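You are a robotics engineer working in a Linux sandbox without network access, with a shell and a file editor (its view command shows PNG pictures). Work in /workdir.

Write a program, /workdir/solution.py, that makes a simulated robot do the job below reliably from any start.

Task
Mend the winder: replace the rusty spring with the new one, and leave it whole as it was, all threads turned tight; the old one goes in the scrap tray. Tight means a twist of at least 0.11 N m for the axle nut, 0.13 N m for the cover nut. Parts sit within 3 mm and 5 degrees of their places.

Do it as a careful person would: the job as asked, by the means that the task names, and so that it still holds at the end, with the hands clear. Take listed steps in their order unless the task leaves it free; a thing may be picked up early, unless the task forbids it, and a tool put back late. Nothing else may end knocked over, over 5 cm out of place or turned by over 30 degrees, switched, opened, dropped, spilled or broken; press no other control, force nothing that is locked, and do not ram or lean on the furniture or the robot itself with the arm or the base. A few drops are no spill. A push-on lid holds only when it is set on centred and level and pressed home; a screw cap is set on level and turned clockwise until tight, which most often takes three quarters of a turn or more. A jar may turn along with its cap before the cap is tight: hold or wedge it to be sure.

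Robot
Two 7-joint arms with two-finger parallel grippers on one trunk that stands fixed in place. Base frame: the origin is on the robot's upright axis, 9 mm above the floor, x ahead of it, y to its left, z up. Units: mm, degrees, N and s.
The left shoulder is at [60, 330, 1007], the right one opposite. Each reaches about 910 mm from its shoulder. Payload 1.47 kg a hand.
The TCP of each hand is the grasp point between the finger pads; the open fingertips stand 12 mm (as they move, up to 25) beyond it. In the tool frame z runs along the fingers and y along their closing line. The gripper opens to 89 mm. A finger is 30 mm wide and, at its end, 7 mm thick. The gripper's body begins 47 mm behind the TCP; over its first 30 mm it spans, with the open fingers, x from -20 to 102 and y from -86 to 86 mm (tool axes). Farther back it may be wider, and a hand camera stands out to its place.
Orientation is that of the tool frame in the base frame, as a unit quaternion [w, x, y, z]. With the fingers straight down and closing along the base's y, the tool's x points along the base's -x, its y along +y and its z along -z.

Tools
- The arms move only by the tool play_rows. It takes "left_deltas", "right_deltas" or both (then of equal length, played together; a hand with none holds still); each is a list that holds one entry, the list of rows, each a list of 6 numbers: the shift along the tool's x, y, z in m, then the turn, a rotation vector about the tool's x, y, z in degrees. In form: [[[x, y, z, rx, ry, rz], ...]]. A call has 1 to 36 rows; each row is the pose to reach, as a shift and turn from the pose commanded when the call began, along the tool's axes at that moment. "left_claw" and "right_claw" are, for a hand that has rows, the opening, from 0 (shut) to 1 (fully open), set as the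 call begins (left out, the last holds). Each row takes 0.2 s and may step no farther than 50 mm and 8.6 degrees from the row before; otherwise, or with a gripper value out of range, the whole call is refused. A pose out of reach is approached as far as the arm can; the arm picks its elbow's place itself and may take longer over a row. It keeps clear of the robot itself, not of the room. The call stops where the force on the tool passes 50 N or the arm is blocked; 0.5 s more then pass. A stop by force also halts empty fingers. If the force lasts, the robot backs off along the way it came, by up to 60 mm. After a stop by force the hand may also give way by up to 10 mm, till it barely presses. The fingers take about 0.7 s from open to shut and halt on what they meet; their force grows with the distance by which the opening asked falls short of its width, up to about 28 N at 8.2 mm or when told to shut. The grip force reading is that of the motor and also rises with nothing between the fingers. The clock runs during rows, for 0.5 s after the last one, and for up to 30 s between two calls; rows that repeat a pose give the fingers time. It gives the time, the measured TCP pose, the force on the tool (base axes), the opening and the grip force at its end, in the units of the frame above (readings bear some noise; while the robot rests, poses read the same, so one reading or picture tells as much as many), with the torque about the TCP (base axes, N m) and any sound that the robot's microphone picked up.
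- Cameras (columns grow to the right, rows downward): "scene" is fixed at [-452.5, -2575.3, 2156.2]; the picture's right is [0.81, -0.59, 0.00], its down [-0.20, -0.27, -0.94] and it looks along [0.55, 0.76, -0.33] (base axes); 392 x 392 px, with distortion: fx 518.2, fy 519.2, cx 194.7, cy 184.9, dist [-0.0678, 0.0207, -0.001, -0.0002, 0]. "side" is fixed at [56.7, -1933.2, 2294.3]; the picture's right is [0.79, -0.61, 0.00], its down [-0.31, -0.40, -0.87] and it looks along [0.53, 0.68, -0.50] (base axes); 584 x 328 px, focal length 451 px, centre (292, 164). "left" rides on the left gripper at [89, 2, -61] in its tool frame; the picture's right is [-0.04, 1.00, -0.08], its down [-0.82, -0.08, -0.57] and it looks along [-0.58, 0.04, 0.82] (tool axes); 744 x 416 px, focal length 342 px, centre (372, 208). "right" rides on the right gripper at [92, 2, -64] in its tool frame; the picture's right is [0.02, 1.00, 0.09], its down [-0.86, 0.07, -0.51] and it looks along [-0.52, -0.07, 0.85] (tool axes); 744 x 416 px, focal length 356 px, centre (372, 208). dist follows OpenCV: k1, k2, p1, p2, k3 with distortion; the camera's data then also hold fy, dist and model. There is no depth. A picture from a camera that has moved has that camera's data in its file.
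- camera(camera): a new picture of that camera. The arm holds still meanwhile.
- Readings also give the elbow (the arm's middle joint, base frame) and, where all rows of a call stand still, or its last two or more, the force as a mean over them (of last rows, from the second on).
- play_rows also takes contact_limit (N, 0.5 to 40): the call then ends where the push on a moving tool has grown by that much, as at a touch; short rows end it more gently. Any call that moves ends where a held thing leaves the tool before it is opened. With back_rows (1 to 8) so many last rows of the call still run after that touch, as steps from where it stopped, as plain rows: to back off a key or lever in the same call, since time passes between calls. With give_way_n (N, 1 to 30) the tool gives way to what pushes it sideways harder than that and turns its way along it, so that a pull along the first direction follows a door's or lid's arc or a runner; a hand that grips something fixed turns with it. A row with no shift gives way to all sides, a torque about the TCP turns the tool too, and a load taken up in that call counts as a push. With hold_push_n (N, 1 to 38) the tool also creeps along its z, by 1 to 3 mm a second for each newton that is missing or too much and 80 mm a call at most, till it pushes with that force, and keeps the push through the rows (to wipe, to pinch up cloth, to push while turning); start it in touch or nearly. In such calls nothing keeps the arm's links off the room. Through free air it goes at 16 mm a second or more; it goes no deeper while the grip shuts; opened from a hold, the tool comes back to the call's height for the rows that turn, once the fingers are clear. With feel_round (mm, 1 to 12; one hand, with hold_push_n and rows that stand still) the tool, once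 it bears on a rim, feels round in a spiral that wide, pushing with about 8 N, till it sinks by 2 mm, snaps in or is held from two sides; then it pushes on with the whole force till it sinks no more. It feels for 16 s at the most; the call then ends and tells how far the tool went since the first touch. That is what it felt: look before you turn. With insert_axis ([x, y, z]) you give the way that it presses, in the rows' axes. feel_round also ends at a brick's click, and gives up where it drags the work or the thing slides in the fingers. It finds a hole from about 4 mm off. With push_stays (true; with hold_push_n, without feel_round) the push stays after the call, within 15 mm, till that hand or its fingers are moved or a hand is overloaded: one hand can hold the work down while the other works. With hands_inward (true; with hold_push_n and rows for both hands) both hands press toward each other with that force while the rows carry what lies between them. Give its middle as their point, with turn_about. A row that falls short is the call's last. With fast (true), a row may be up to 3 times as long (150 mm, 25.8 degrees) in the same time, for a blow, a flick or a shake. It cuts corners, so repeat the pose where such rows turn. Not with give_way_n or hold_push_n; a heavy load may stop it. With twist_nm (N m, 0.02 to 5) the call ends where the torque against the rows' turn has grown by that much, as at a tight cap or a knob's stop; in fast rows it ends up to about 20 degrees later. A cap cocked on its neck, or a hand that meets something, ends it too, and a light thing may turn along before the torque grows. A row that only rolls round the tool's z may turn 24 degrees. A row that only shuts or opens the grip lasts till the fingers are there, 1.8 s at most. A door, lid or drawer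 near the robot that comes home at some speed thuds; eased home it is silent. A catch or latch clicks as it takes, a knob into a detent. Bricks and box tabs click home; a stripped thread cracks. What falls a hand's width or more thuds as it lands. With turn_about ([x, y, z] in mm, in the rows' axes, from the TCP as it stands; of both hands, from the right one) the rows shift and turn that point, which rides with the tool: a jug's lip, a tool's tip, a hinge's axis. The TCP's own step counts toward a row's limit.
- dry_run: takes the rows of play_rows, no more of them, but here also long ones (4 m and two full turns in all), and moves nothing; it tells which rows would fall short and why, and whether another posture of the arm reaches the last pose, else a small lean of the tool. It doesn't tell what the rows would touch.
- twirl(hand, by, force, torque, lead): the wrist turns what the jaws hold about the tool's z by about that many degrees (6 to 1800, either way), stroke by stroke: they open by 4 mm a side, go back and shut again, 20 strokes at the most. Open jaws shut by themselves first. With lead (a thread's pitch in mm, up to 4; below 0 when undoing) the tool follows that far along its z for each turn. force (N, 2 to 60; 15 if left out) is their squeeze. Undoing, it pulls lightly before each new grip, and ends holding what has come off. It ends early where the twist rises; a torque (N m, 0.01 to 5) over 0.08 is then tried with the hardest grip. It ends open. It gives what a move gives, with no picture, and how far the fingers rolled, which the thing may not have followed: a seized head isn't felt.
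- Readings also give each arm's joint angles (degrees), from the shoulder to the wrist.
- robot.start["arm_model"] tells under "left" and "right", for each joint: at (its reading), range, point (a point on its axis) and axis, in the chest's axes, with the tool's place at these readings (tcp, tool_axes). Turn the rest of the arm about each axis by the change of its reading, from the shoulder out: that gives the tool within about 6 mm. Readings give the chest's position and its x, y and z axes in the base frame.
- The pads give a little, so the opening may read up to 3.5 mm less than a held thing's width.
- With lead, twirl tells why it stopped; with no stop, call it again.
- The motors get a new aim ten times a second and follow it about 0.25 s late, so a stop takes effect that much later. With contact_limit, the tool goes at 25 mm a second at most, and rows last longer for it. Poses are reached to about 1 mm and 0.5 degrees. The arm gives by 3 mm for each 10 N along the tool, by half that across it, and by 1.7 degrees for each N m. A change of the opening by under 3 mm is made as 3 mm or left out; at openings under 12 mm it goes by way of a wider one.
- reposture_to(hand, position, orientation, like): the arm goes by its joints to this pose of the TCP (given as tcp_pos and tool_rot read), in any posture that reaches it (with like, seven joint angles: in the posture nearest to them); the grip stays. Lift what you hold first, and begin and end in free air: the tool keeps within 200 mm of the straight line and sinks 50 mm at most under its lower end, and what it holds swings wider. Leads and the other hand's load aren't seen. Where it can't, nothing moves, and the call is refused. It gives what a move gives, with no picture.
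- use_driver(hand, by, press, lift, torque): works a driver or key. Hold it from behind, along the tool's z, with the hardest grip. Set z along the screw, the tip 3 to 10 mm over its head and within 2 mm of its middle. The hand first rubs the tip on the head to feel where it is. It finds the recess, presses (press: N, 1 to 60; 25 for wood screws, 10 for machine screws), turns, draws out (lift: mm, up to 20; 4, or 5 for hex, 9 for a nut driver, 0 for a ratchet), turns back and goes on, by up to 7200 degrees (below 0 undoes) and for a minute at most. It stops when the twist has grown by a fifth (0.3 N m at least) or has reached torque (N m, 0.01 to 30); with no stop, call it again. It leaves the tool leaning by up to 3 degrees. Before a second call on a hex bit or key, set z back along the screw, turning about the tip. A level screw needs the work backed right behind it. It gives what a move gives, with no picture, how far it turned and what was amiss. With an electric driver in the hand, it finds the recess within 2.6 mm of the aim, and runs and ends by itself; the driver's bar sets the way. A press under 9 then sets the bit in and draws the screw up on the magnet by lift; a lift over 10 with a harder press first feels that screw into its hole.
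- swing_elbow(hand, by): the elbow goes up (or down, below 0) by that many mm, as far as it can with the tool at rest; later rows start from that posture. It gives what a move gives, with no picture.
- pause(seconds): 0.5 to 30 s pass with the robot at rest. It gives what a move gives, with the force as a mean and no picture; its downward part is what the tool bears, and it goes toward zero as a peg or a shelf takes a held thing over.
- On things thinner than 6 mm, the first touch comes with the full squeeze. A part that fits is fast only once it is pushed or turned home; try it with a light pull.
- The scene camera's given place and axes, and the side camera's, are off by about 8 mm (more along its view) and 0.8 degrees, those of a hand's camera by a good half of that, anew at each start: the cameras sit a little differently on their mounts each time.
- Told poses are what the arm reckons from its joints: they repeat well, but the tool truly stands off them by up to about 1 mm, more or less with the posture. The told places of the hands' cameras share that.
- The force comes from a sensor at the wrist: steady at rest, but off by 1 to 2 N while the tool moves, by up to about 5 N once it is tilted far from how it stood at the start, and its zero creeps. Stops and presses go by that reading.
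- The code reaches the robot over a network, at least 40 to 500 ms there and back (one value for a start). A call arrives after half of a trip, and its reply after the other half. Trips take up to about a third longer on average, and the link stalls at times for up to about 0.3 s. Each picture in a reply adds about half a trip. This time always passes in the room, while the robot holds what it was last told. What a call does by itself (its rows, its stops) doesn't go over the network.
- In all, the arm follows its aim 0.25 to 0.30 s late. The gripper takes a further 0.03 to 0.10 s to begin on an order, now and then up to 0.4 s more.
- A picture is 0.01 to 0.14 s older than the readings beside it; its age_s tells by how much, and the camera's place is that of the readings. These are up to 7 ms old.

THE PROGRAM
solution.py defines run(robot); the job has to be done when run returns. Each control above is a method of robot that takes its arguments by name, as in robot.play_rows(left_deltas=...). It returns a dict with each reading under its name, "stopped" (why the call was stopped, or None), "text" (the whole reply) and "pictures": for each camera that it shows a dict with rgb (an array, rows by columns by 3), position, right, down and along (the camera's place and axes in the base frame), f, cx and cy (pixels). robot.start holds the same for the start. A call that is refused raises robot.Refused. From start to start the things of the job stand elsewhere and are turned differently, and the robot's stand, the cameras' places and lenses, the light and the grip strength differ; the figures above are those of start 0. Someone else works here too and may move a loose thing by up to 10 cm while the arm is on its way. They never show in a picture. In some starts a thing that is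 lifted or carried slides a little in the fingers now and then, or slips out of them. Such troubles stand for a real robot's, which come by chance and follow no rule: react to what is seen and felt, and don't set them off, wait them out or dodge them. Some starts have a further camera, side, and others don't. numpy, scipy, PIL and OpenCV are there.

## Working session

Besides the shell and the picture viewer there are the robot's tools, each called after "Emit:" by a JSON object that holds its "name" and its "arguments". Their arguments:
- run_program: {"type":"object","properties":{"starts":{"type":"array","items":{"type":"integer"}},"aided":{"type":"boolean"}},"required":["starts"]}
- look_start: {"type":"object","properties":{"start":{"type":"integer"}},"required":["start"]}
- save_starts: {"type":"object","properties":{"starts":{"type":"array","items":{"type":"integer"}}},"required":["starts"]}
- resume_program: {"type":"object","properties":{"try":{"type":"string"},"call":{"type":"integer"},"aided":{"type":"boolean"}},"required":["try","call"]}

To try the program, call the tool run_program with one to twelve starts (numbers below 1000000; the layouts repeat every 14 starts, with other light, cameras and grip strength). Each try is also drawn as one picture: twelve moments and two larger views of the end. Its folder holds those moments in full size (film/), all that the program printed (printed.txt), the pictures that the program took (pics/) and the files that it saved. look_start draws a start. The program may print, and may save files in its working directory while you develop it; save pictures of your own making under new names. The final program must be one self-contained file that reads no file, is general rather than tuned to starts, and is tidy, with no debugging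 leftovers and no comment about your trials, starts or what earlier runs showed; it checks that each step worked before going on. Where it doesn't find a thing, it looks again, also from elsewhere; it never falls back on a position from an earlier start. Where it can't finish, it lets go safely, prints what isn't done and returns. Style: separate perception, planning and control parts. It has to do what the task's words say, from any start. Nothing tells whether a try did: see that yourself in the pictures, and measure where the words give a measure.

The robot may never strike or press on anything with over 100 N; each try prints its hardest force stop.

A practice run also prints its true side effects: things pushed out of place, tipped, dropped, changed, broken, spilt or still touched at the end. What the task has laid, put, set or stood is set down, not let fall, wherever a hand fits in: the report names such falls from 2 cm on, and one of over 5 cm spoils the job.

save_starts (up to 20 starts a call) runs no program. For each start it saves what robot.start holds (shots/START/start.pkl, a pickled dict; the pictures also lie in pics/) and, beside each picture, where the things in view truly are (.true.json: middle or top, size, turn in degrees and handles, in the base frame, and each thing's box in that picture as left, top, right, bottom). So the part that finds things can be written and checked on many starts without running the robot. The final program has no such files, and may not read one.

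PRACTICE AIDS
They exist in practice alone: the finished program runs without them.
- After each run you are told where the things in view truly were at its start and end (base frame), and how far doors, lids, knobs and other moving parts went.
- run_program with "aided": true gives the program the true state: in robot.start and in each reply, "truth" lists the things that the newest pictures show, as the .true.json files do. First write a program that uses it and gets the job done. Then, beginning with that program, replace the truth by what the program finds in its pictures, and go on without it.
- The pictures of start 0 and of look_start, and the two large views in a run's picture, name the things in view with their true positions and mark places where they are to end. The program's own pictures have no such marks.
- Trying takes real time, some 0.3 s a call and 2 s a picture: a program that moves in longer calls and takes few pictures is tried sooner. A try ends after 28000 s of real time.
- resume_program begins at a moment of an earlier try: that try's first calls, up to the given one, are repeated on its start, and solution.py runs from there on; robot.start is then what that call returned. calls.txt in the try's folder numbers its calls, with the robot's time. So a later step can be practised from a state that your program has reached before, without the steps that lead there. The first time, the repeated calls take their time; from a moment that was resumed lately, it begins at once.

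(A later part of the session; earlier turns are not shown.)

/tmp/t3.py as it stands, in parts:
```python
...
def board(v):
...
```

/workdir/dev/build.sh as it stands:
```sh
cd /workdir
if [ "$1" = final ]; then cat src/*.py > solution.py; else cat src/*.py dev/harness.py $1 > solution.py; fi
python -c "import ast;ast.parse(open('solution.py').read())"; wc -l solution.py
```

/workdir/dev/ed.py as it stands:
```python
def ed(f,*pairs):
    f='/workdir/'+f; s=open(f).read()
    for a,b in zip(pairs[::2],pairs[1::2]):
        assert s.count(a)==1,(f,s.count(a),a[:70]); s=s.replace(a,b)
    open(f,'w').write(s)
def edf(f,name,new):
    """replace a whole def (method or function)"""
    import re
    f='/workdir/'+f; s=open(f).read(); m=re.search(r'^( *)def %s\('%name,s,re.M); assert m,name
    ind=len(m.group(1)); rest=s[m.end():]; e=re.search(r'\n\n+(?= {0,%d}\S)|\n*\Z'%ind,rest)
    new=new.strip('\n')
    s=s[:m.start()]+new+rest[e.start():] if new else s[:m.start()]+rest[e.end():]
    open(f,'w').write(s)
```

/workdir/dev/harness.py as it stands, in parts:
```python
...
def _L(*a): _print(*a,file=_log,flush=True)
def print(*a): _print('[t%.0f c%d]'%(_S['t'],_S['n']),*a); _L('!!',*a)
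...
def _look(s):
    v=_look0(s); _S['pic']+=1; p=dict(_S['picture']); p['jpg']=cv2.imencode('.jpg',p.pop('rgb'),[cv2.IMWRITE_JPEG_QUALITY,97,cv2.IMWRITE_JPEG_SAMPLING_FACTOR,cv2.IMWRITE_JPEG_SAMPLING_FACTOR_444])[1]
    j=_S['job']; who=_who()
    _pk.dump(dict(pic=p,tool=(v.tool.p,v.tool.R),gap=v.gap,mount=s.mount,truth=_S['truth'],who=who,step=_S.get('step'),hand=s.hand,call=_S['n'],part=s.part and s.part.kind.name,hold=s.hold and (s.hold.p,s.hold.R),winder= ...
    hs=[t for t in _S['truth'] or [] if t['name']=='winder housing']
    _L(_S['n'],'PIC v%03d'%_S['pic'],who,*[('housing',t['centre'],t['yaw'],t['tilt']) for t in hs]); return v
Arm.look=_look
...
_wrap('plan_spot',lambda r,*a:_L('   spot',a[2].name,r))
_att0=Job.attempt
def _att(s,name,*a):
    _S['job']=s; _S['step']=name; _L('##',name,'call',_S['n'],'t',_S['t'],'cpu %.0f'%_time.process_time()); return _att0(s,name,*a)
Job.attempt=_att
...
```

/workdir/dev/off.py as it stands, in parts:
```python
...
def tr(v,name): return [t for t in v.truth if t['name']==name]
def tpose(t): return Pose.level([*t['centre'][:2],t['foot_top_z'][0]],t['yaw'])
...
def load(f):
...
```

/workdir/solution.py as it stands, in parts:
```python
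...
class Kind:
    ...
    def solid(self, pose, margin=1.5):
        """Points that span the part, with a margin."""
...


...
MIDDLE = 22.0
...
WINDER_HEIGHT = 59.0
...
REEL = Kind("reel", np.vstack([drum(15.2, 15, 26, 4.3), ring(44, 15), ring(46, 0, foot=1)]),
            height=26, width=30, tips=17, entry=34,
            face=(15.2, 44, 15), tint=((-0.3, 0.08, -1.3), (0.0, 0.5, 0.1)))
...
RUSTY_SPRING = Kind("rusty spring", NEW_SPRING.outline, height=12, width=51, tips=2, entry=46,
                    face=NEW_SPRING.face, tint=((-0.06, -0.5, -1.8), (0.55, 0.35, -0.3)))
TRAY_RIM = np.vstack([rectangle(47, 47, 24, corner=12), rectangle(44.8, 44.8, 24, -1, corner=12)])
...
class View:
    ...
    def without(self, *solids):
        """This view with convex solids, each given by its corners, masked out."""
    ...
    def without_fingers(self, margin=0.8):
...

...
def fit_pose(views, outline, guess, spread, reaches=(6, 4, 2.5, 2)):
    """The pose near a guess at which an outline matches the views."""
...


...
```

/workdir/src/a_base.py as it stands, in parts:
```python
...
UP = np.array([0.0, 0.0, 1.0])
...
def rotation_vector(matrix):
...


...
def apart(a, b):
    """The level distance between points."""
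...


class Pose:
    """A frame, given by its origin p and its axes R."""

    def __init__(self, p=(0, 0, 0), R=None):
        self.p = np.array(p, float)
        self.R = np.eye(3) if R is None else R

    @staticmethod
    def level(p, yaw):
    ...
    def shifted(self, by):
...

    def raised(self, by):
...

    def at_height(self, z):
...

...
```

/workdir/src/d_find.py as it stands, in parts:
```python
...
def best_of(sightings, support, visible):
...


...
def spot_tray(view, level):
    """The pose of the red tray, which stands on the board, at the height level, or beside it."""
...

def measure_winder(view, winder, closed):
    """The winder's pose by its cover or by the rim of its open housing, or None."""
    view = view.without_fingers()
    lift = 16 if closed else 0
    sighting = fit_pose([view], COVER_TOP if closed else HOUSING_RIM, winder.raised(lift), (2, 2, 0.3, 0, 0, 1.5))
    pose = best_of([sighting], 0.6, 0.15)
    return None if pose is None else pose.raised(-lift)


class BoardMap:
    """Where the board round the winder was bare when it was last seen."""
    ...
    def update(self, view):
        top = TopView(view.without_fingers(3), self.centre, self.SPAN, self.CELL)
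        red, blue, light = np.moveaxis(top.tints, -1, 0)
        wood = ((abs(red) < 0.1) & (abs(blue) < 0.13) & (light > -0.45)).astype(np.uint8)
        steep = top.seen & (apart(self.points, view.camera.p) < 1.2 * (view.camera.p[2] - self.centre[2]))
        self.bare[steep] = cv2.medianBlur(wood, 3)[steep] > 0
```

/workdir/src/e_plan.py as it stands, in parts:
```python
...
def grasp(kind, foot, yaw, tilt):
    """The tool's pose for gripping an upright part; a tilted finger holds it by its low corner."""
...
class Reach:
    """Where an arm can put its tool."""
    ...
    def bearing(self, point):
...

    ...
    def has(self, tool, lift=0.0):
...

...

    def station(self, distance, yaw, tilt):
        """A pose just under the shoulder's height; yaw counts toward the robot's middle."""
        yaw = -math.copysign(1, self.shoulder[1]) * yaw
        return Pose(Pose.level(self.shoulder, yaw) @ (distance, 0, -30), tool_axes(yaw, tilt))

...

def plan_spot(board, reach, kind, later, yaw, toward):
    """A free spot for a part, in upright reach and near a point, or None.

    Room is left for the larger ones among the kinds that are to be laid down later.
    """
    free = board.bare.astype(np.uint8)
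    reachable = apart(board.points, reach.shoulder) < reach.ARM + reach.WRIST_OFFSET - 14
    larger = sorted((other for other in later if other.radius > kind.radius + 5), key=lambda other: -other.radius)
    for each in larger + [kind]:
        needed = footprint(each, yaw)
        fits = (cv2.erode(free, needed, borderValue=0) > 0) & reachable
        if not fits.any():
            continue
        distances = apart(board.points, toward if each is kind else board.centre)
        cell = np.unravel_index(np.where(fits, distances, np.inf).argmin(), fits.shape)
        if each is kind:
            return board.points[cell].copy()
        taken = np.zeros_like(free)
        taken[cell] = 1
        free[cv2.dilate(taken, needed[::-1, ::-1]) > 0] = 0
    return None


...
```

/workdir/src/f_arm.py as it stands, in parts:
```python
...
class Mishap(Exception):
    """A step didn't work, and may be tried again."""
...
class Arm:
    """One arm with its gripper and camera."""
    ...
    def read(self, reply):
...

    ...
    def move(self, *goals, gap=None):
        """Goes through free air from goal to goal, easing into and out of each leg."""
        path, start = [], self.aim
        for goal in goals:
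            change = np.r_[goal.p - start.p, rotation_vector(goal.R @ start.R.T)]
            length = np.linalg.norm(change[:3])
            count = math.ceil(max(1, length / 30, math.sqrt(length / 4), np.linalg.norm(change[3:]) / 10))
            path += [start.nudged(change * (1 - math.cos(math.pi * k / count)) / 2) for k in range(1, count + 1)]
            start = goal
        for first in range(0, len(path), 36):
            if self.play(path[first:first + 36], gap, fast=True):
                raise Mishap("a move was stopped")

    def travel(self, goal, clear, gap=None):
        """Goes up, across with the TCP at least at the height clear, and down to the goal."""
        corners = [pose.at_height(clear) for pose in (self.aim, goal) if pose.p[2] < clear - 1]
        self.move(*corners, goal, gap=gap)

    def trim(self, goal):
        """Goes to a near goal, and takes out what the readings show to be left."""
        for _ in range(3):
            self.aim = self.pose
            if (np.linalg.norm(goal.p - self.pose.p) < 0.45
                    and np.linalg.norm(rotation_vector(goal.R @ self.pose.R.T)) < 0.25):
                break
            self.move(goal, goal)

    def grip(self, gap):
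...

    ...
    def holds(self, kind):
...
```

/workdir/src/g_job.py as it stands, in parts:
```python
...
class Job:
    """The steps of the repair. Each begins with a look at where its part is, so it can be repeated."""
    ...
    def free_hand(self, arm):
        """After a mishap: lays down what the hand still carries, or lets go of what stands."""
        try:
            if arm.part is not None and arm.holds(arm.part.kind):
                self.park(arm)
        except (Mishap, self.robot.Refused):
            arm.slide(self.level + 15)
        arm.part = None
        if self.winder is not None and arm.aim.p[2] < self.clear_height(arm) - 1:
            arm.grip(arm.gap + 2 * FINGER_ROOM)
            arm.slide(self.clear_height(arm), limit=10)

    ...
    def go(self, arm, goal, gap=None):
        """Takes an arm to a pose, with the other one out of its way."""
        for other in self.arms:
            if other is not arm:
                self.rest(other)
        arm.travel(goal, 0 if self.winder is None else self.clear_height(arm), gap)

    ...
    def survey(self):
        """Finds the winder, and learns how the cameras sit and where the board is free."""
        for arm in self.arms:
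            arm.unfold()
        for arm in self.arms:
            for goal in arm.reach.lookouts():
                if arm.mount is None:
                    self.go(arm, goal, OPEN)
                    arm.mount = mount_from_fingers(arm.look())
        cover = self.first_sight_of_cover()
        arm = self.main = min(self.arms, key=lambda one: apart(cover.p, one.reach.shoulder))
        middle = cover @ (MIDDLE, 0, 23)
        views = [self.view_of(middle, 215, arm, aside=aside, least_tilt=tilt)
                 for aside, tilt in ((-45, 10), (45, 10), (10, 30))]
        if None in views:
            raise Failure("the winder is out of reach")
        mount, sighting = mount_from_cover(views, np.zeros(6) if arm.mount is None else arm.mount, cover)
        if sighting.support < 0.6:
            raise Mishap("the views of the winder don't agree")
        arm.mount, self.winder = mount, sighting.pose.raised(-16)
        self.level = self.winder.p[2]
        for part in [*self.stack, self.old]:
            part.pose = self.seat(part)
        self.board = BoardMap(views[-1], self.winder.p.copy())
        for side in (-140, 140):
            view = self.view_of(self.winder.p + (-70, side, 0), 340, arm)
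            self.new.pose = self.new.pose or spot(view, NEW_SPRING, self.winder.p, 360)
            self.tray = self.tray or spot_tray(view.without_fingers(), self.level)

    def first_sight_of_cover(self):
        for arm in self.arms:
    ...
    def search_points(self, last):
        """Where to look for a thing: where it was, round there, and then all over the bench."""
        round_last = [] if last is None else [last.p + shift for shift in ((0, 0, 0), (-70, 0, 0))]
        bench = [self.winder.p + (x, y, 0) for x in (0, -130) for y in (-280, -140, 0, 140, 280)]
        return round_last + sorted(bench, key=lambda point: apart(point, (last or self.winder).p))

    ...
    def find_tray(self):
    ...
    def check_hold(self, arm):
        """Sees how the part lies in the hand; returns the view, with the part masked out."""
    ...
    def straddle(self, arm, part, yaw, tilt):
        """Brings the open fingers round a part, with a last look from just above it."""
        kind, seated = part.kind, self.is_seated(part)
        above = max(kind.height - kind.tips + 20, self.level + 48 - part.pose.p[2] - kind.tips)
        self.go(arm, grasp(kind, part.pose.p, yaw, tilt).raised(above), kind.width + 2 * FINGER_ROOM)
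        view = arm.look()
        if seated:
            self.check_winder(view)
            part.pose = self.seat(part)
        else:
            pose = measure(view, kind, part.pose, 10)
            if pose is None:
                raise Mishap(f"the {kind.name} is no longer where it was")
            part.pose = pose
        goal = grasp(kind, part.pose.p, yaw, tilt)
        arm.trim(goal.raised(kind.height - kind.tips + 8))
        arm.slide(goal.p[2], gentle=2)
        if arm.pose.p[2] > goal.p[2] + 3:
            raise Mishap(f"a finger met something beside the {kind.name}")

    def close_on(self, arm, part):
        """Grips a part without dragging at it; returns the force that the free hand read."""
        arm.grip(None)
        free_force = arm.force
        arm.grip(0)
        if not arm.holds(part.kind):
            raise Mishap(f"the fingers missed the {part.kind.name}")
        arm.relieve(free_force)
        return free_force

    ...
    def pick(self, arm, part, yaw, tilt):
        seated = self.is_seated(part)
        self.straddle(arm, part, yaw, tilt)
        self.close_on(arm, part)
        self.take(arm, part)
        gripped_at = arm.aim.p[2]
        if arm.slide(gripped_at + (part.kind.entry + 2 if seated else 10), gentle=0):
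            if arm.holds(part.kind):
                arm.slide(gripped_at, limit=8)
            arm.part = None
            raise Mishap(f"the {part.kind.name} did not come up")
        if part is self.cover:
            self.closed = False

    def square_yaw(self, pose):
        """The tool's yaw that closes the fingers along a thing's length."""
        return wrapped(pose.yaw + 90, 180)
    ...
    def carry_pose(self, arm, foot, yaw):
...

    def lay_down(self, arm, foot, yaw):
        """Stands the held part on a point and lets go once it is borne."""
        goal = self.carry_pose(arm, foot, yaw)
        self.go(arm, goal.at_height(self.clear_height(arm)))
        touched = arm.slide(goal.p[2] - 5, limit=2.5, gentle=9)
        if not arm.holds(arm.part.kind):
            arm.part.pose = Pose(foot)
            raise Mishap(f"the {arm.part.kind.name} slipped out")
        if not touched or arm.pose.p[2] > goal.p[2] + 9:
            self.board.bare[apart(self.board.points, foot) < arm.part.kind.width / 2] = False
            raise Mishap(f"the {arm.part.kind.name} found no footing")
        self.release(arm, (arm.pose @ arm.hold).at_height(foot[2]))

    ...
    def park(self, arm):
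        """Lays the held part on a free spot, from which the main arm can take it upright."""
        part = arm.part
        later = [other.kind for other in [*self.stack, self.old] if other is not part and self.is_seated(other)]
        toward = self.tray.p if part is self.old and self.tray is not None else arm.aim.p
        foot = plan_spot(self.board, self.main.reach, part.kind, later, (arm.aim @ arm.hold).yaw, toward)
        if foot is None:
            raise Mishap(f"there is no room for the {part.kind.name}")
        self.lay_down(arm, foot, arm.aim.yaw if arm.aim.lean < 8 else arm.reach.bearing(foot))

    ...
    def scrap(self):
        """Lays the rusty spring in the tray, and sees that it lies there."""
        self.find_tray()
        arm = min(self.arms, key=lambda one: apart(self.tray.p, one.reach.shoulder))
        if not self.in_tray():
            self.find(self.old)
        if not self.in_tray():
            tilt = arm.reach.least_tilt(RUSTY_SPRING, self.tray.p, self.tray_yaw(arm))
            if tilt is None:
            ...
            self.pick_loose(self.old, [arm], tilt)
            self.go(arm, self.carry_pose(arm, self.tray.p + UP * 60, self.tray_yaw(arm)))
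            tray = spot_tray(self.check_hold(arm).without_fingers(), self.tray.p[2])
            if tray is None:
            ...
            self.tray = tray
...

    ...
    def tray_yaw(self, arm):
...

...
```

View /workdir/view/a.png

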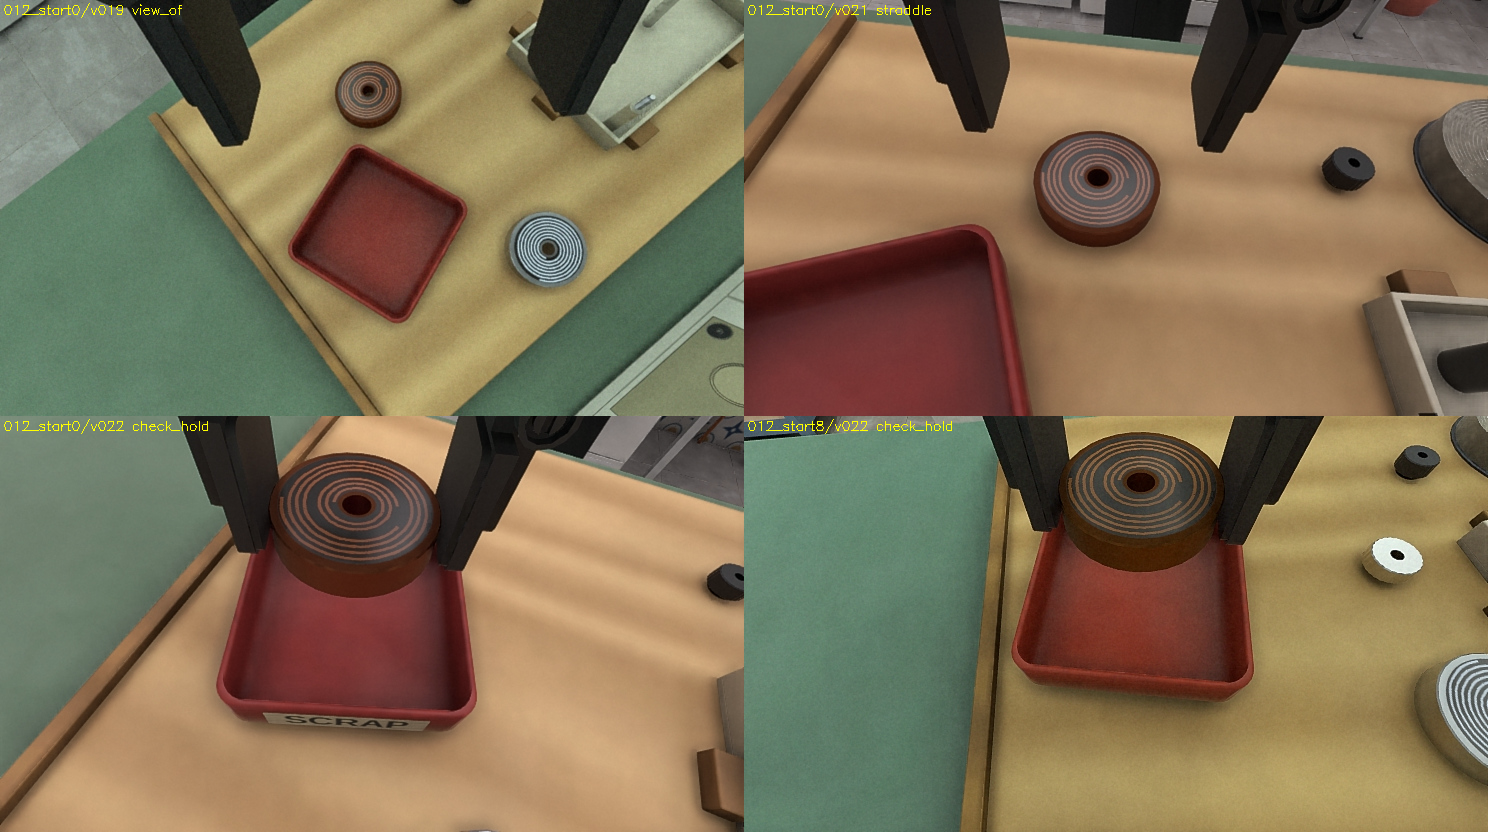

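```bash
cd /workdir && cat > dev/lg.py <<'E'
# usage: lg.py run_start from to [width]
import sys,re
r=sys.argv[1].replace('_','_start'); a,b=int(sys.argv[2]),int(sys.argv[3]); w=int(sys.argv[4]) if len(sys.argv)>4 else 170; n=0
for l in open(f'/workdir/runs/{r}/log.txt'):
    m=re.match(r'(\d+) ',l)
    if m: n=int(m.group(1))
    if a<=n<=b:
        l=re.sub(r' J \[[^\]]*\]','',l.rstrip()); l=re.sub(r' +',' ',l).replace('[ ','[').replace(' ]',']').replace("('housing', ",'(h ').replace(': the force on the tool changed by as much as','force')
        print(l[:w])
E
python dev/lg.py 012_8 205 211; echo; python dev/lg.py 012_8 300 330 | tail -22; echo; python dev/lg.py 012_3 187 245 | grep -v "trim<\|grip<close"
```

```text
205 t447 R move<go<scrap [684. -117. 826.8] y-15.6 l0.5 g52.0 F [0.2 0.4 -1.3] Tz0.00
206 PIC v022 check_hold<scrap<_att (h [736.0, 135.0, 767.0], -94.0, 0)
 = held rusty spring [684.1 -117.3 802.2] y-11.6 l1.1 true [684. -117. 802.] y-105 tilt 0 ERR [0.1 -0.3 0.2]
 = expected rusty spring [684. -117.3 802.3] y-11.6 l0.5 true [684. -117. 802.] y-105 tilt 0 ERR [0. -0.3 0.3]
 = tray scrap tray [692.7 -113.6 727.6] y74.1 l0.0 true [685. -117. 742.] y164 tilt 0 ERR [7.7 3.4 -14.4]
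207 t449 R move<go<lay_down [692.5 -113.5 824.] y-15.9 l1.0 g52.0 F [0.4 0.4 -0.8] Tz0.01
208 t452 R slide<lay_down<scrap [692.5 -113.7 770.9] y-15.9 l0.9 g52.0 F [0.6 0.4 -0.1] Tz0.02 STOP 12 force
!! While trying to lay the rusty spring in the scrap tray: the rusty spring found no footing.
 spot rusty spring [581.2 -122.7 742.1]
209 t455 R move<go<lay_down [580.6 -121.9 824.2] y-15.9 l1.4 g52.0 F [0.6 0.2 -1.2] Tz0.02
210 t459 R slide<lay_down<park [581.1 -122.2 766.7] y-15.9 l1.4 g52.0 F [0.7 0.2 -0.2] Tz0.01 STOP 16 force
211 t461 R grip<release<lay_down [581.1 -122.2 766.7] y-15.9 l1.4 g60.4 F [0.5 -0. -0.1] Tz0.01

300 PIC v039 view_of<find_tray<scrap (h [736.0, 135.0, 767.0], -94.0, 0)
 = tray scrap tray [685.1 -116.6 742.3] y164.2 l0.0 true [686. -116. 742.] y164 tilt 0 ERR [-0.9 -0.6 0.3]
301 t647 L move<rest<go [621.6 329.9 977.7] y-0.3 l0.3 g88.7 F [-0.1 -0.7 0.] Tz0.00
302 t650 R move<go<view_of [527.4 -126.8 884.8] y22.1 l20.0 g88.7 F [1.5 0.3 0.3] Tz0.01
303 PIC v040 view_of<find<scrap (h [736.0, 135.0, 767.0], -94.0, 0)
 = spot12 z742 rusty spring [582.2 -119.6 744.] y0.0 l0.0 true [581. -120. 742.] y-153 tilt 0 ERR [1.2 0.4 2.]
304 t652 R move<go<straddle [582.1 -120. 812.7] y-4.0 l0.3 g60.0 F [1.2 0.1 -0.2] Tz0.01
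305 PIC v041 straddle<pick<pick_loose (h [736.0, 135.0, 767.0], -94.0, 0)
 = measure rusty spring [582. -119.8 742.1] y0.0 l0.0 true [581. -120. 742.] y-153 tilt 0 ERR [1. 0.2 0.1]
306 t655 R move<trim<straddle [582. -119.3 785.9] y-3.9 l0.3 g60.0 F [1. 0.3 0.] Tz0.01
307 t656 R move<trim<straddle [581.5 -120.1 784.9] y-3.9 l0.3 g60.0 F [1.1 0.2 -0.1] Tz0.01
308 t657 R move<trim<straddle [582.1 -119.2 784.8] y-3.9 l0.3 g60.0 F [1.1 0.2 -0.1] Tz0.02
309 t659 R slide<straddle<pick [582. -119.8 765.8] y-3.9 l0.3 g60.0 F [1. 0.3 -0.2] Tz0.02
310 t661 R grip<close_on<pick [582. -119.8 766.] y-3.9 l0.3 g60.0 F [1.1 0.3 -0.1] Tz0.02
311 t663 R grip<close_on<pick [581.8 -119.9 766.7] y-4.2 l0.4 g0.0 F [0.9 0.4 0.4] Tz0.01
!! While trying to lay the rusty spring in the scrap tray: the fingers missed the rusty spring.
312 t664 R grip<free_hand<_att [582.3 -119.8 767.4] y-4.2 l0.4 g9.5 F [1.1 -0.5 1.2] Tz-0.01
313 t668 R slide<free_hand<_att [582.3 -119. 829.] y-4.2 l0.4 g10.0 F [0.8 0.3 -0.4] Tz0.01
!! Stopping: could not lay the rusty spring in the scrap tray.
314 t671 R move<rest<withdraw [619.7 -329.1 977.6] y-0.3 l0.4 g88.7 F [1. 0.5 -0.2] Tz0.01
!! Not done: lay the rusty spring in the scrap tray; fit the new spring; fit the reel; fit the axle nut; fit the cover; fit the cover nut; fit the cover nut.

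187 t365 L move<release<lay_down [625.5 263. 839.9] y-2.2 l0.3 g60.5 F [0.5 0. 0.4] Tz0.00
## lay the rusty spring in the scrap tray call 187 t 365.0 cpu 2
188 t368 L move<go<view_of [709.1 160.6 924.3] y-13.5 l19.8 g88.7 F [1.1 0.6 -0.2] Tz-0.04
189 PIC v019 view_of<find_tray<scrap (h [735.0, 146.0, 778.0], -92.0, 0)
 = tray scrap tray None true [819. -114. 753.] y152 tilt 0
190 t370 L move<go<view_of [578.4 161.8 924.7] y-16.4 l19.9 g88.7 F [1.3 0.4 -0.2] Tz-0.02
191 PIC v020 view_of<find_tray<scrap (h [735.0, 146.0, 778.0], -92.0, 0)
 = tray scrap tray None true [819. -114. 753.] y152 tilt 0
192 t372 L move<go<view_of [707.5 25. 924.2] y-24.2 l19.9 g88.7 F [1. 0.4 -0.3] Tz-0.04
193 PIC v021 view_of<find_tray<scrap (h [735.0, 146.0, 778.0], -92.0, 0)
 = tray scrap tray None true [819. -114. 753.] y152 tilt 0
194 t375 L move<go<view_of [711.6 294.8 924.4] y-1.6 l19.8 g88.7 F [1.2 0.5 -0.3] Tz-0.03
195 PIC v022 view_of<find_tray<scrap (h [735.0, 146.0, 778.0], -92.0, 0)
 = tray scrap tray None true [819. -114. 753.] y152 tilt 0
196 t379 L move<go<view_of [577.6 28.4 923.9] y-28.8 l19.8 g88.7 F [1.3 0.5 -0.1] Tz-0.04
197 PIC v023 view_of<find_tray<scrap (h [735.0, 146.0, 778.0], -92.0, 0)
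 = tray scrap tray None true [819. -114. 753.] y152 tilt 0
198 t382 L move<go<view_of [582. 293.8 924.8] y-2.4 l20.0 g88.7 F [1.2 0.3 0.] Tz-0.02
199 PIC v024 view_of<find_tray<scrap (h [735.0, 146.0, 778.0], -92.0, 0)
 = tray scrap tray None true [819. -114. 753.] y152 tilt 0
200 t386 L move<go<view_of [706.8 -110.3 923.9] y-33.1 l19.7 g88.7 F [0.9 0.5 -0.3] Tz-0.04
201 PIC v025 view_of<find_tray<scrap (h [735.0, 146.0, 778.0], -92.0, 0)
 = tray scrap tray [819.6 -113.8 752.2] y62.5 l0.0 true [819. -114. 753.] y152 tilt 0 ERR [0.6 0.2 -0.8]
202 t390 L move<go<view_of [595.7 253.6 894.4] y-6.9 l19.8 g88.7 F [1.1 0.2 -0.1] Tz-0.02
203 PIC v026 view_of<find<scrap (h [735.0, 146.0, 778.0], -92.0, 0)
 = spot12 z752 rusty spring [626.4 262.4 754.8] y0.0 l0.0 true [625. 263. 753.] y-92 tilt 0 ERR [1.4 -0.6 1.8]
204 t392 L move<rest<go [621.1 330.5 977.4] y-0.1 l0.3 g88.7 F [0.6 0. 0.1] Tz0.01
205 t397 R move<go<straddle [623.3 260.8 825.9] y37.4 l29.9 g60.1 F [-0.7 -0.3 0.3] Tz0.00
206 PIC v027 straddle<pick<pick_loose (h [735.0, 146.0, 778.0], -92.0, 0)
 = measure rusty spring [626.4 263.2 752.2] y0.0 l0.0 true [625. 263. 753.] y-92 tilt 0 ERR [1.4 0.2 -0.8]
210 t402 R slide<straddle<pick [623.2 260.4 781.2] y37.4 l30.4 g60.1 F [-0.5 0.2 0.3] Tz-0.02
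213 t406 R slide<pick<pick_loose [622.9 260.9 790.8] y37.4 l30.3 g52.1 F [-0.8 0.1 -1.2] Tz-0.04
214 t410 R move<go<scrap [814.2 -113.2 838.2] y-27.7 l30.2 g52.1 F [-0.6 -0.4 -1.] Tz0.05
215 PIC v028 check_hold<scrap<_att (h [735.0, 146.0, 778.0], -92.0, 0)
 = held rusty spring [818.2 -114.7 809.9] y-65.0 l1.3 true [817. -114. 810.] y-157 tilt 0 ERR [1.2 -0.7 -0.1]
 = expected rusty spring [817.9 -114.6 809.2] y-65.0 l0.2 true [817. -114. 810.] y-157 tilt 0 ERR [0.9 -0.6 -0.8]
 = tray scrap tray None true [819. -114. 753.] y152 tilt 0
!! While trying to lay the rusty spring in the scrap tray: the tray is no longer where it was.
 spot rusty spring [631.8 -75.4 752.2]
216 t412 R move<go<lay_down [625.8 -77.5 836.2] y24.0 l29.5 g52.1 F [-0.3 0. -0.8] Tz0.00
217 t415 R slide<lay_down<park [626.6 -76.9 781.5] y24.0 l29.5 g52.1 F [-0.5 -0.2 0.2] Tz0.00 STOP 14 force
218 t417 R grip<release<lay_down [626.6 -76.9 781.5] y24.0 l29.5 g60.5 F [-0.6 -0.2 0.4] Tz0.00
219 t418 R move<release<lay_down [626.1 -76.9 839.4] y23.8 l29.5 g60.5 F [-0.8 0.2 0.2] Tz-0.02
220 t422 R move<rest<go [620.9 -330.5 977.] y0.2 l0.2 g88.7 F [-0.6 0.1 0.3] Tz0.00
221 t426 L move<go<view_of [752.3 -91.7 910.4] y-30.6 l34.6 g88.7 F [1.3 1. -0.6] Tz-0.13
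222 PIC v029 view_of<find_tray<scrap (h [735.0, 146.0, 778.0], -92.0, 0)
 = tray scrap tray [819.6 -113.9 752.6] y62.6 l0.0 true [819. -114. 753.] y152 tilt 0 ERR [0.6 0.1 -0.4]
223 t428 L move<go<view_of [599.1 -68. 893.8] y-35.6 l19.9 g88.7 F [1.2 0.5 -0.1] Tz-0.05
224 PIC v030 view_of<find<scrap (h [735.0, 146.0, 778.0], -92.0, 0)
 = spot12 z752 rusty spring [629.8 -75.9 754.8] y0.0 l0.0 true [629. -75. 753.] y-106 tilt 0 ERR [0.8 -0.9 1.8]
225 t432 L move<rest<go [621. 331. 977.8] y0.0 l0.2 g88.7 F [0.6 0. 0.1] Tz0.00
226 t435 R move<go<straddle [625.9 -75.9 826.8] y-2.0 l29.9 g60.1 F [-1. -0.2 0.] Tz0.04
227 PIC v031 straddle<pick<pick_loose (h [735.0, 146.0, 778.0], -92.0, 0)
 = measure rusty spring [630.3 -75.2 752.2] y0.0 l0.0 true [629. -75. 753.] y-106 tilt 0 ERR [1.3 -0.2 -0.8]
231 t440 R slide<straddle<pick [626.1 -75.3 781.6] y-2.1 l29.9 g60.1 F [-0.7 -0.2 0.1] Tz0.04
234 t444 R slide<pick<pick_loose [626.5 -75.3 790.6] y-2.1 l29.8 g49.9 F [-0.6 -0.3 -0.8] Tz0.02
235 t447 R move<go<scrap [815.8 -111.6 842.2] y-27.2 l30.0 g49.9 F [-0.7 -0.1 -1.1] Tz0.04
236 PIC v032 check_hold<scrap<_att (h [735.0, 146.0, 778.0], -92.0, 0)
 = held rusty spring [819.7 -113.3 813.6] y-25.1 l2.6 true [818. -112. 813.] y-132 tilt 0 ERR [1.7 -1.3 0.6]
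 = expected rusty spring [819.4 -113.1 812.8] y-25.1 l0.2 true [818. -112. 813.] y-132 tilt 0 ERR [1.4 -1.1 -0.2]
 = tray scrap tray None true [819. -114. 753.] y152 tilt 0
!! While trying to lay the rusty spring in the scrap tray: the tray is no longer where it was.
 spot rusty spring [637.8 341.6 752.2]
237 t450 R move<go<lay_down [680.1 221. 839.7] y29.9 l28.5 g49.9 F [-0.7 -0.5 -0.7] Tz0.01 right hand out of reach, approached as far as the arm can: row 12 (row 12: the 
238 t452 R slide<lay_down<park [680.5 221.5 829.7] y30.0 l28.4 g49.6 F [-1.2 0.1 0.1] Tz-0.01 STOP 4 force w
239 t453 R slide<free_hand<_att [680.6 221.4 829.7] y29.9 l28.5 g49.6 F [-0.5 0.2 0.5] Tz0.01 STOP 3 force w
240 t454 R grip<free_hand<_att [680.6 221.4 829.8] y29.9 l28.5 g59.2 F [-0.7 -0.2 0.2] Tz0.01
241 t455 R slide<free_hand<_att [680.2 221. 839.6] y30.0 l28.5 g59.2 F [-0.6 -0.5 -0.3] Tz0.03
242 t461 R move<rest<go [620.2 -330.4 977.4] y0.1 l0.1 g88.7 F [-0.6 -0.3 0.] Tz0.00
243 t464 L move<go<view_of [753.8 -91. 910.3] y-30.4 l34.9 g88.7 F [1.1 1. -0.9] Tz-0.11
244 PIC v033 view_of<find_tray<scrap (h [736.0, 146.0, 778.0], -92.0, 0)
 = tray scrap tray [819.6 -114. 752.4] y62.6 l0.0 true [819. -114. 753.] y152 tilt 0 ERR [0.6 0. -0.6]
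245 t467 L move<go<view_of [600.1 -67.9 892.6] y-35.3 l19.8 g88.7 F [1. 0.4 -0.4] Tz-0.04
```

```bash
cd /workdir && ls runs/012_start8/film; tail -5 runs/012_start8/calls.txt | cut -c1-300; tail -5 runs/012_start8/printed.txt | cut -c1-400
```

```text
00_0s.png
01_25s.png
02_65s.png
03_94s.png
04_118s.png
05_151s.png
06_217s.png
07_270s.png
08_342s.png
09_425s.png
10_590s.png
11_671s.png
310 660.8 s play_rows
311 662.6 s play_rows
312 664.4 s play_rows
313 667.8 s play_rows
314 671.3 s play_rows
[t583 c273] While trying to lay the rusty spring in the scrap tray: the rusty spring found no footing.
[t625 c293] While trying to lay the rusty spring in the scrap tray: the tray is no longer where it was.
[t663 c311] While trying to lay the rusty spring in the scrap tray: the fingers missed the rusty spring.
[t668 c313] Stopping: could not lay the rusty spring in the scrap tray.
[t671 c314] Not done: lay the rusty spring in the scrap tray; fit the new spring; fit the reel; fit the axle nut; fit the cover; fit the cover nut; fit the cover nut.
```

View /workdir/runs/012_start8/film.png

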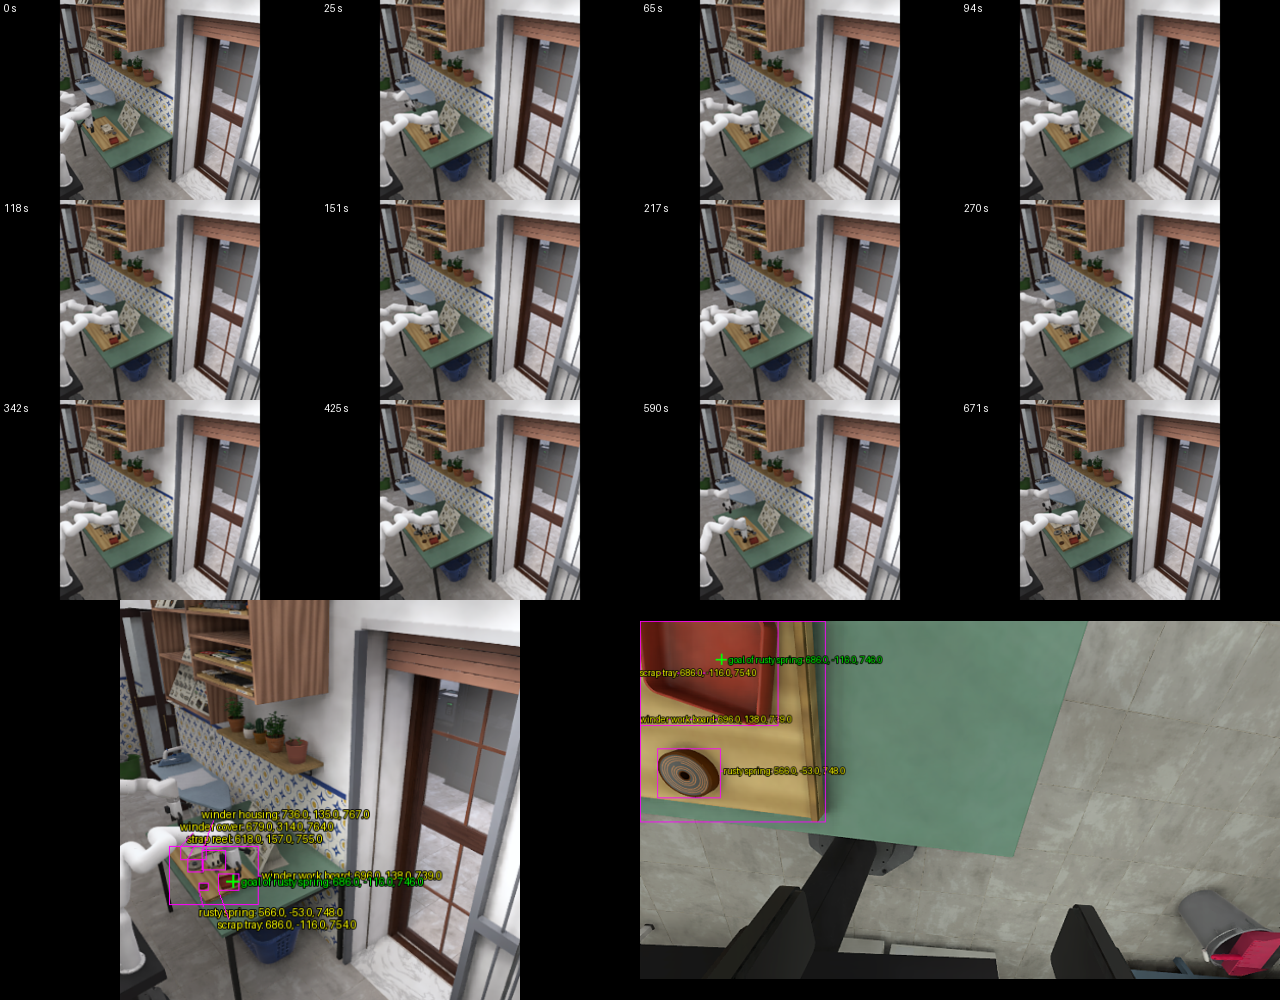

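```bash
cd /workdir && cat > /tmp/p.py <<'E'
exec(open('/workdir/dev/ed.py').read())
ed('src/a_base.py','''class Pose:''','''def beside(point, a, b):
    """The level distance of a point from the straight way between two others."""
    way = (b - a) * (1, 1, 0)
    return apart(point, a + way * np.clip((point - a) @ way / max(way @ way, 1e-6), 0, 1))


class Pose:''')
ed('src/d_find.py','''def measure_winder(''','''def measure_tray(view, tray):
    """The exact pose of the tray, of which a part may be hidden, or None if it has been moved."""
    return best_of([fit_pose([view.without_fingers()], TRAY_RIM, tray, (3, 3, 0, 0, 0, 2), (9, 6, 4, 2.5, 2))],
                   0.5, 0.25)


def measure_winder(''')
ed('src/e_plan.py','''    def station(self''','''    def covers(self, kind, feet, tilt):
        """Which of these points of one level are in easy reach for a part held with that tilt."""
        ahead = [(self.shoulder[0] + distance, self.shoulder[1], feet[..., 2].max()) for distance in range(400, 950, 5)]
        farthest = max(foot for foot in ahead if self.has(grasp(kind, foot, 0, tilt), 60))
        return apart(feet, self.shoulder) < apart(farthest, self.shoulder) - 10

    def station(self''',
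'''def plan_spot(board, reach, kind, later, yaw, toward):
    """A free spot for a part, in upright reach and near a point, or None.
''','''def plan_spot(board, reachable, kind, later, yaw, toward):
    """A free spot for a part among the reachable cells and near a point, or None.
''','''    reachable = apart(board.points, reach.shoulder) < reach.ARM + reach.WRIST_OFFSET - 14
''','')
ed('src/d_find.py','''        self.bare[steep] = cv2.medianBlur(wood, 3)[steep] > 0
''','''        self.bare[steep] = cv2.medianBlur(wood, 3)[steep] > 0

    def mark(self, point, radius, bare):
        self.bare[apart(self.points, point) < radius] = bare
''')
ed('src/f_arm.py','''                raise Mishap("a move was stopped")
''','''                raise Mishap("a move was stopped")
        if np.linalg.norm(self.pose.p - start.p) > 6:
            self.aim = self.pose
            raise Mishap("a move fell short")
''','''    def trim(self, goal):''','''    def trim(self, goal, tolerance=0.45):''','''self.pose.p) < 0.45
                    and np.linalg.norm(rotation_vector(goal.R @ self.pose.R.T)) < 0.25):''','''self.pose.p) < tolerance
                    and np.linalg.norm(rotation_vector(goal.R @ self.pose.R.T)) < 0.6 * tolerance):''')
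F='src/g_job.py'
edf(F,'clear_height','''
    def clear_height(self, arm, goal=None):
        """The TCP's height at which the fingers, and what they hold, pass over all on the way to a goal."""
        hanging, radius = 32.0, 60.0
        if arm.part is not None:
            hanging = arm.aim.p[2] - arm.part.kind.solid(arm.aim @ arm.hold)[:, 2].min()
            radius = max(arm.part.kind.radius, arm.part.kind.width / 2 + 15)
        tall = [(self.winder @ (MIDDLE, 0, 0), 95), (self.cover.pose.p, 35)]
        if goal is not None and all(beside(point, arm.aim.p, goal.p) > radius + size for point, size in tall):
            return self.level + REEL.height + hanging + 6
        return self.level + (WINDER_HEIGHT if self.closed else 53) + hanging + 2
''')
ed(F,'''0 if self.winder is None else self.clear_height(arm), gap)''','''0 if self.winder is None else self.clear_height(arm, goal), gap)''',
'''            self.tray = self.tray or spot_tray(view.without_fingers(), self.level)
''','''            self.tray = self.tray or spot_tray(view.without_fingers(), self.level)
        self.find_tray()
''',
'''        bench = [self.winder.p + (x, y, 0) for x in (0, -130) for y in (-280, -140, 0, 140, 280)]
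        return round_last + sorted(bench, key=lambda point: apart(point, (last or self.winder).p))''',
'''        bench = [self.winder.p + (x, y, 0) for y in (-280, -140, 280, 140, 0) for x in (20, -110)]
        return round_last + (bench if last is None else sorted(bench, key=lambda point: apart(point, last.p)))''',
'''        arm.trim(goal.raised(kind.height - kind.tips + 8))''','''        arm.trim(goal.raised(kind.height - kind.tips + 8), 0.45 if seated else 1.0)''',
'''        arm.grip(0)
        if not arm.holds(part.kind):
            raise Mishap(f"the fingers missed''','''        arm.grip(part.kind.width - 15)
        if not arm.holds(part.kind):
            raise Mishap(f"the fingers missed''',
'''        if part is self.cover:
            self.closed = False
''','''        if part is self.cover:
            self.closed = False
        elif abs(part.pose.p[2] - self.level) < 2:
            self.board.mark(part.pose.p, part.kind.radius + 10, True)
''',
'''goal.at_height(self.clear_height(arm)))
        touched''','''goal.at_height(self.clear_height(arm, goal)))
        touched''',
'''            self.board.bare[apart(self.board.points, foot) < arm.part.kind.width / 2] = False
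''','''            self.board.mark(foot, arm.part.kind.width / 2, False)
''',
'''            self.go(arm, self.carry_pose(arm, self.tray.p + UP * 60, self.tray_yaw(arm)))
            tray = spot_tray(self.check_hold(arm).without_fingers(), self.tray.p[2])''',
'''            self.go(arm, self.carry_pose(arm, self.tray.p + UP * 36, self.tray_yaw(arm)))
            tray = measure_tray(self.check_hold(arm), self.tray)''',
'''        foot = plan_spot(self.board, self.main.reach, part.kind, later, (arm.aim @ arm.hold).yaw, toward)
        if foot is None:
            raise Mishap(f"there is no room for the {part.kind.name}")
        self.lay_down(arm, foot, arm.aim.yaw if arm.aim.lean < 8 else arm.reach.bearing(foot))''',
'''        possible = arm.reach.covers(part.kind, self.board.points, arm.aim.lean if arm.aim.lean > 8 else 0)
        for reachable in (possible & self.main.reach.covers(part.kind, self.board.points, 0), possible):
            foot = plan_spot(self.board, reachable, part.kind, later, (arm.aim @ arm.hold).yaw, toward)
            if foot is not None:
                self.lay_down(arm, foot, arm.reach.bearing(foot) if arm.aim.lean > 8 else arm.aim.yaw)
                self.board.mark(foot, part.kind.width / 2, False)
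                return
        raise Mishap(f"there is no room for the {part.kind.name}")''',
'''self.tray.p if part is self.old and self.tray is not None else''','''self.tray.p if part is self.old else''')
ed('dev/harness.py','''    _S['job']=s; _S['step']=name; _L(''','''    _S['k']=_S.get('k',-1)+1
    if _RESUME:
        if _S['k']<_RESUME['k']: return
        if _S['k']>=_RESUME['k']+_RESUME['count']: return
        if _S['k']==_RESUME['k']: _restore(s,_RESUME)
    _pk.dump(_state(s),open('state%02d.pkl'%_S['k'],'wb'))
    _S['job']=s; _S['step']=name; _L(''',"_L('##',name,","_L('##',_S['k'],name,",
'''_att0=Job.attempt''','''_RESUME=None
_d=lambda P:None if P is None else (P.p.tolist(),P.R.tolist())
_u=lambda d:None if d is None else Pose(d[0],np.array(d[1]))
def _state(j):
    if j.winder is None: return None
    return dict(k=_S['k'],n=_S['n'],main=j.main.hand,winder=_d(j.winder),level=j.level,tray=_d(j.tray),closed=j.closed,parts=[_d(p.pose) for p in j.stack+[j.old,j.new]],
        centre=j.board.centre.tolist(),bare=np.packbits(j.board.bare).tobytes(),arms=[dict(shoulder=a.reach.shoulder.tolist(),aim=_d(a.aim),lens=_d(a.lens),mount=a.mount.tolist(),gap=a.gap) for a in j.arms])
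def _restore(j,d):
    _S['n']=d['n']; j.main=[a for a in j.arms if a.hand==d['main']][0]; j.winder=_u(d['winder']); j.level=d['level']; j.tray=_u(d['tray']); j.closed=d['closed']
    for p,q in zip(j.stack+[j.old,j.new],d['parts']): p.pose=_u(q)
    b=j.board=BoardMap.__new__(BoardMap); b.centre=np.array(d['centre']); st=np.arange(-round(b.SPAN/b.CELL),round(b.SPAN/b.CELL)+1)*b.CELL; x,y=np.meshgrid(st,st); b.points=np.stack([x,y,0*x],-1)+b.centre
    b.bare=np.unpackbits(np.frombuffer(d['bare'],np.uint8))[:x.size].reshape(x.shape)>0
_init0=Arm.__init__
def _init(a,robot,hand):
    if not _RESUME: return _init0(a,robot,hand)
    d=_RESUME['arms'][hand=='right']; a.robot,a.hand=robot,hand; a.reach=Reach(np.array(d['shoulder'])); a.aim=a.pose=_u(d['aim']); a.lens=_u(d['lens']); a.mount=np.array(d['mount']); a.gap=d['gap']; a.part=a.hold=None; a.force=a.torque=np.zeros(3)
Arm.__init__=_init
_att0=Job.attempt''')
E
python /tmp/p.py
cat > dev/rs.py <<'E'
# usage: rs.py run_start k [count] -> builds solution.py that resumes at step k
import sys,pickle,os,zlib,base64
r=sys.argv[1].replace('_','_start'); d=pickle.load(open(f'/workdir/runs/{r}/state{int(sys.argv[2]):02d}.pkl','rb')); d['count']=int(sys.argv[3]) if len(sys.argv)>3 else 99
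extra=open(sys.argv[4]).read() if len(sys.argv)>4 else ''
open('/tmp/rs.py','w').write('import zlib,base64\n_RESUME=_pk.loads(zlib.decompress(base64.b64decode(%r)))\n'%base64.b64encode(zlib.compress(pickle.dumps(d)))+extra)
os.system('sh /workdir/dev/build.sh /tmp/rs.py'); print('try',r,'call',d['n'])
E
cat > /tmp/t.py <<'E'
exec(open('/workdir/dev/off.py').read())
for f in sorted(glob.glob('runs/012_*/v*.pkl')):
    v=load(f)
    if v.d['who'].startswith('check_hold'):
        T=tpose(tr(v,'scrap tray')[0]); w=v.without(RUSTY_SPRING.solid(v.tool@Pose(*v.d['hold']))).without_fingers()
        out=[]
        for sh in ((1.5,-1.5,0),(12,0,0),(0,25,0),(40,40,0)):
            s=fit_pose([w],TRAY_RIM,T.shifted(np.array(sh)),(3,3,0,0,0,2),(9,6,4,2.5,2)); out.append('%s %.2f %.2f'%((s.pose.p-T.p)[:2].round(1),s.support,s.visible))
        print(v.name,*out,sep=' | ')
E
python /tmp/t.py | awk 'NR%2==1'
```

```text
012_start0/v022 | [-0.1  1.2] 0.52 0.60 | [9.4 2.5] 0.42 0.67 | [-1.7 24.3] 0.16 0.66 | [41.2 40.4] 0.02 0.69
012_start0/v030 | [0.6 0.5] 0.49 0.60 | [9.1 2. ] 0.36 0.66 | [-1.7 24.4] 0.11 0.65 | [39.3 39.3] 0.02 0.69
012_start0/v038 | [0.5 0.9] 0.51 0.61 | [9.6 2.2] 0.33 0.67 | [-1.4 24.4] 0.19 0.66 | [40.5 42.5] 0.02 0.69
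012_start13/v025 | [-2.8 -0.6] 0.72 0.56 | [11.1 -2.6] 0.30 0.69 | [ 2.9 22.4] 0.10 0.74 | [36.2 43.3] 0.07 0.96
012_start13/v033 | [-2.4 -0.2] 0.71 0.58 | [10.7 -2.3] 0.37 0.67 | [ 2.3 23. ] 0.12 0.74 | [36.7 43. ] 0.08 0.94
012_start13/v041 | [-1.7  0.4] 0.90 0.57 | [10.6 -2.5] 0.32 0.67 | [ 3.  22.3] 0.08 0.74 | [37.  42.6] 0.08 0.99
012_start3/v028 | [ 1.6 -0.5] 0.72 0.49 | [ 7.  -0.5] 0.32 0.48 | [ 5.2 23.1] 0.07 0.54 | [41.1 40.6] 0.05 0.68
012_start8/v022 | [0. 0.] 0.92 0.62 | [10.3 -0.6] 0.53 0.68 | [ 2.6 24.8] 0.08 0.62 | [41.2 42.4] 0.04 0.85
012_start8/v030 | [ 0.2 -0.5] 0.90 0.60 | [11.  -1.2] 0.61 0.68 | [ 0.9 24.7] 0.05 0.61 | [39.  42.8] 0.05 0.83
012_start8/v038 | [-0.2 -0.1] 0.91 0.59 | [ 9.6 -2.7] 0.70 0.66 | [ 4.  22.8] 0.15 0.62 | [43.3 41.8] 0.08 0.85
```

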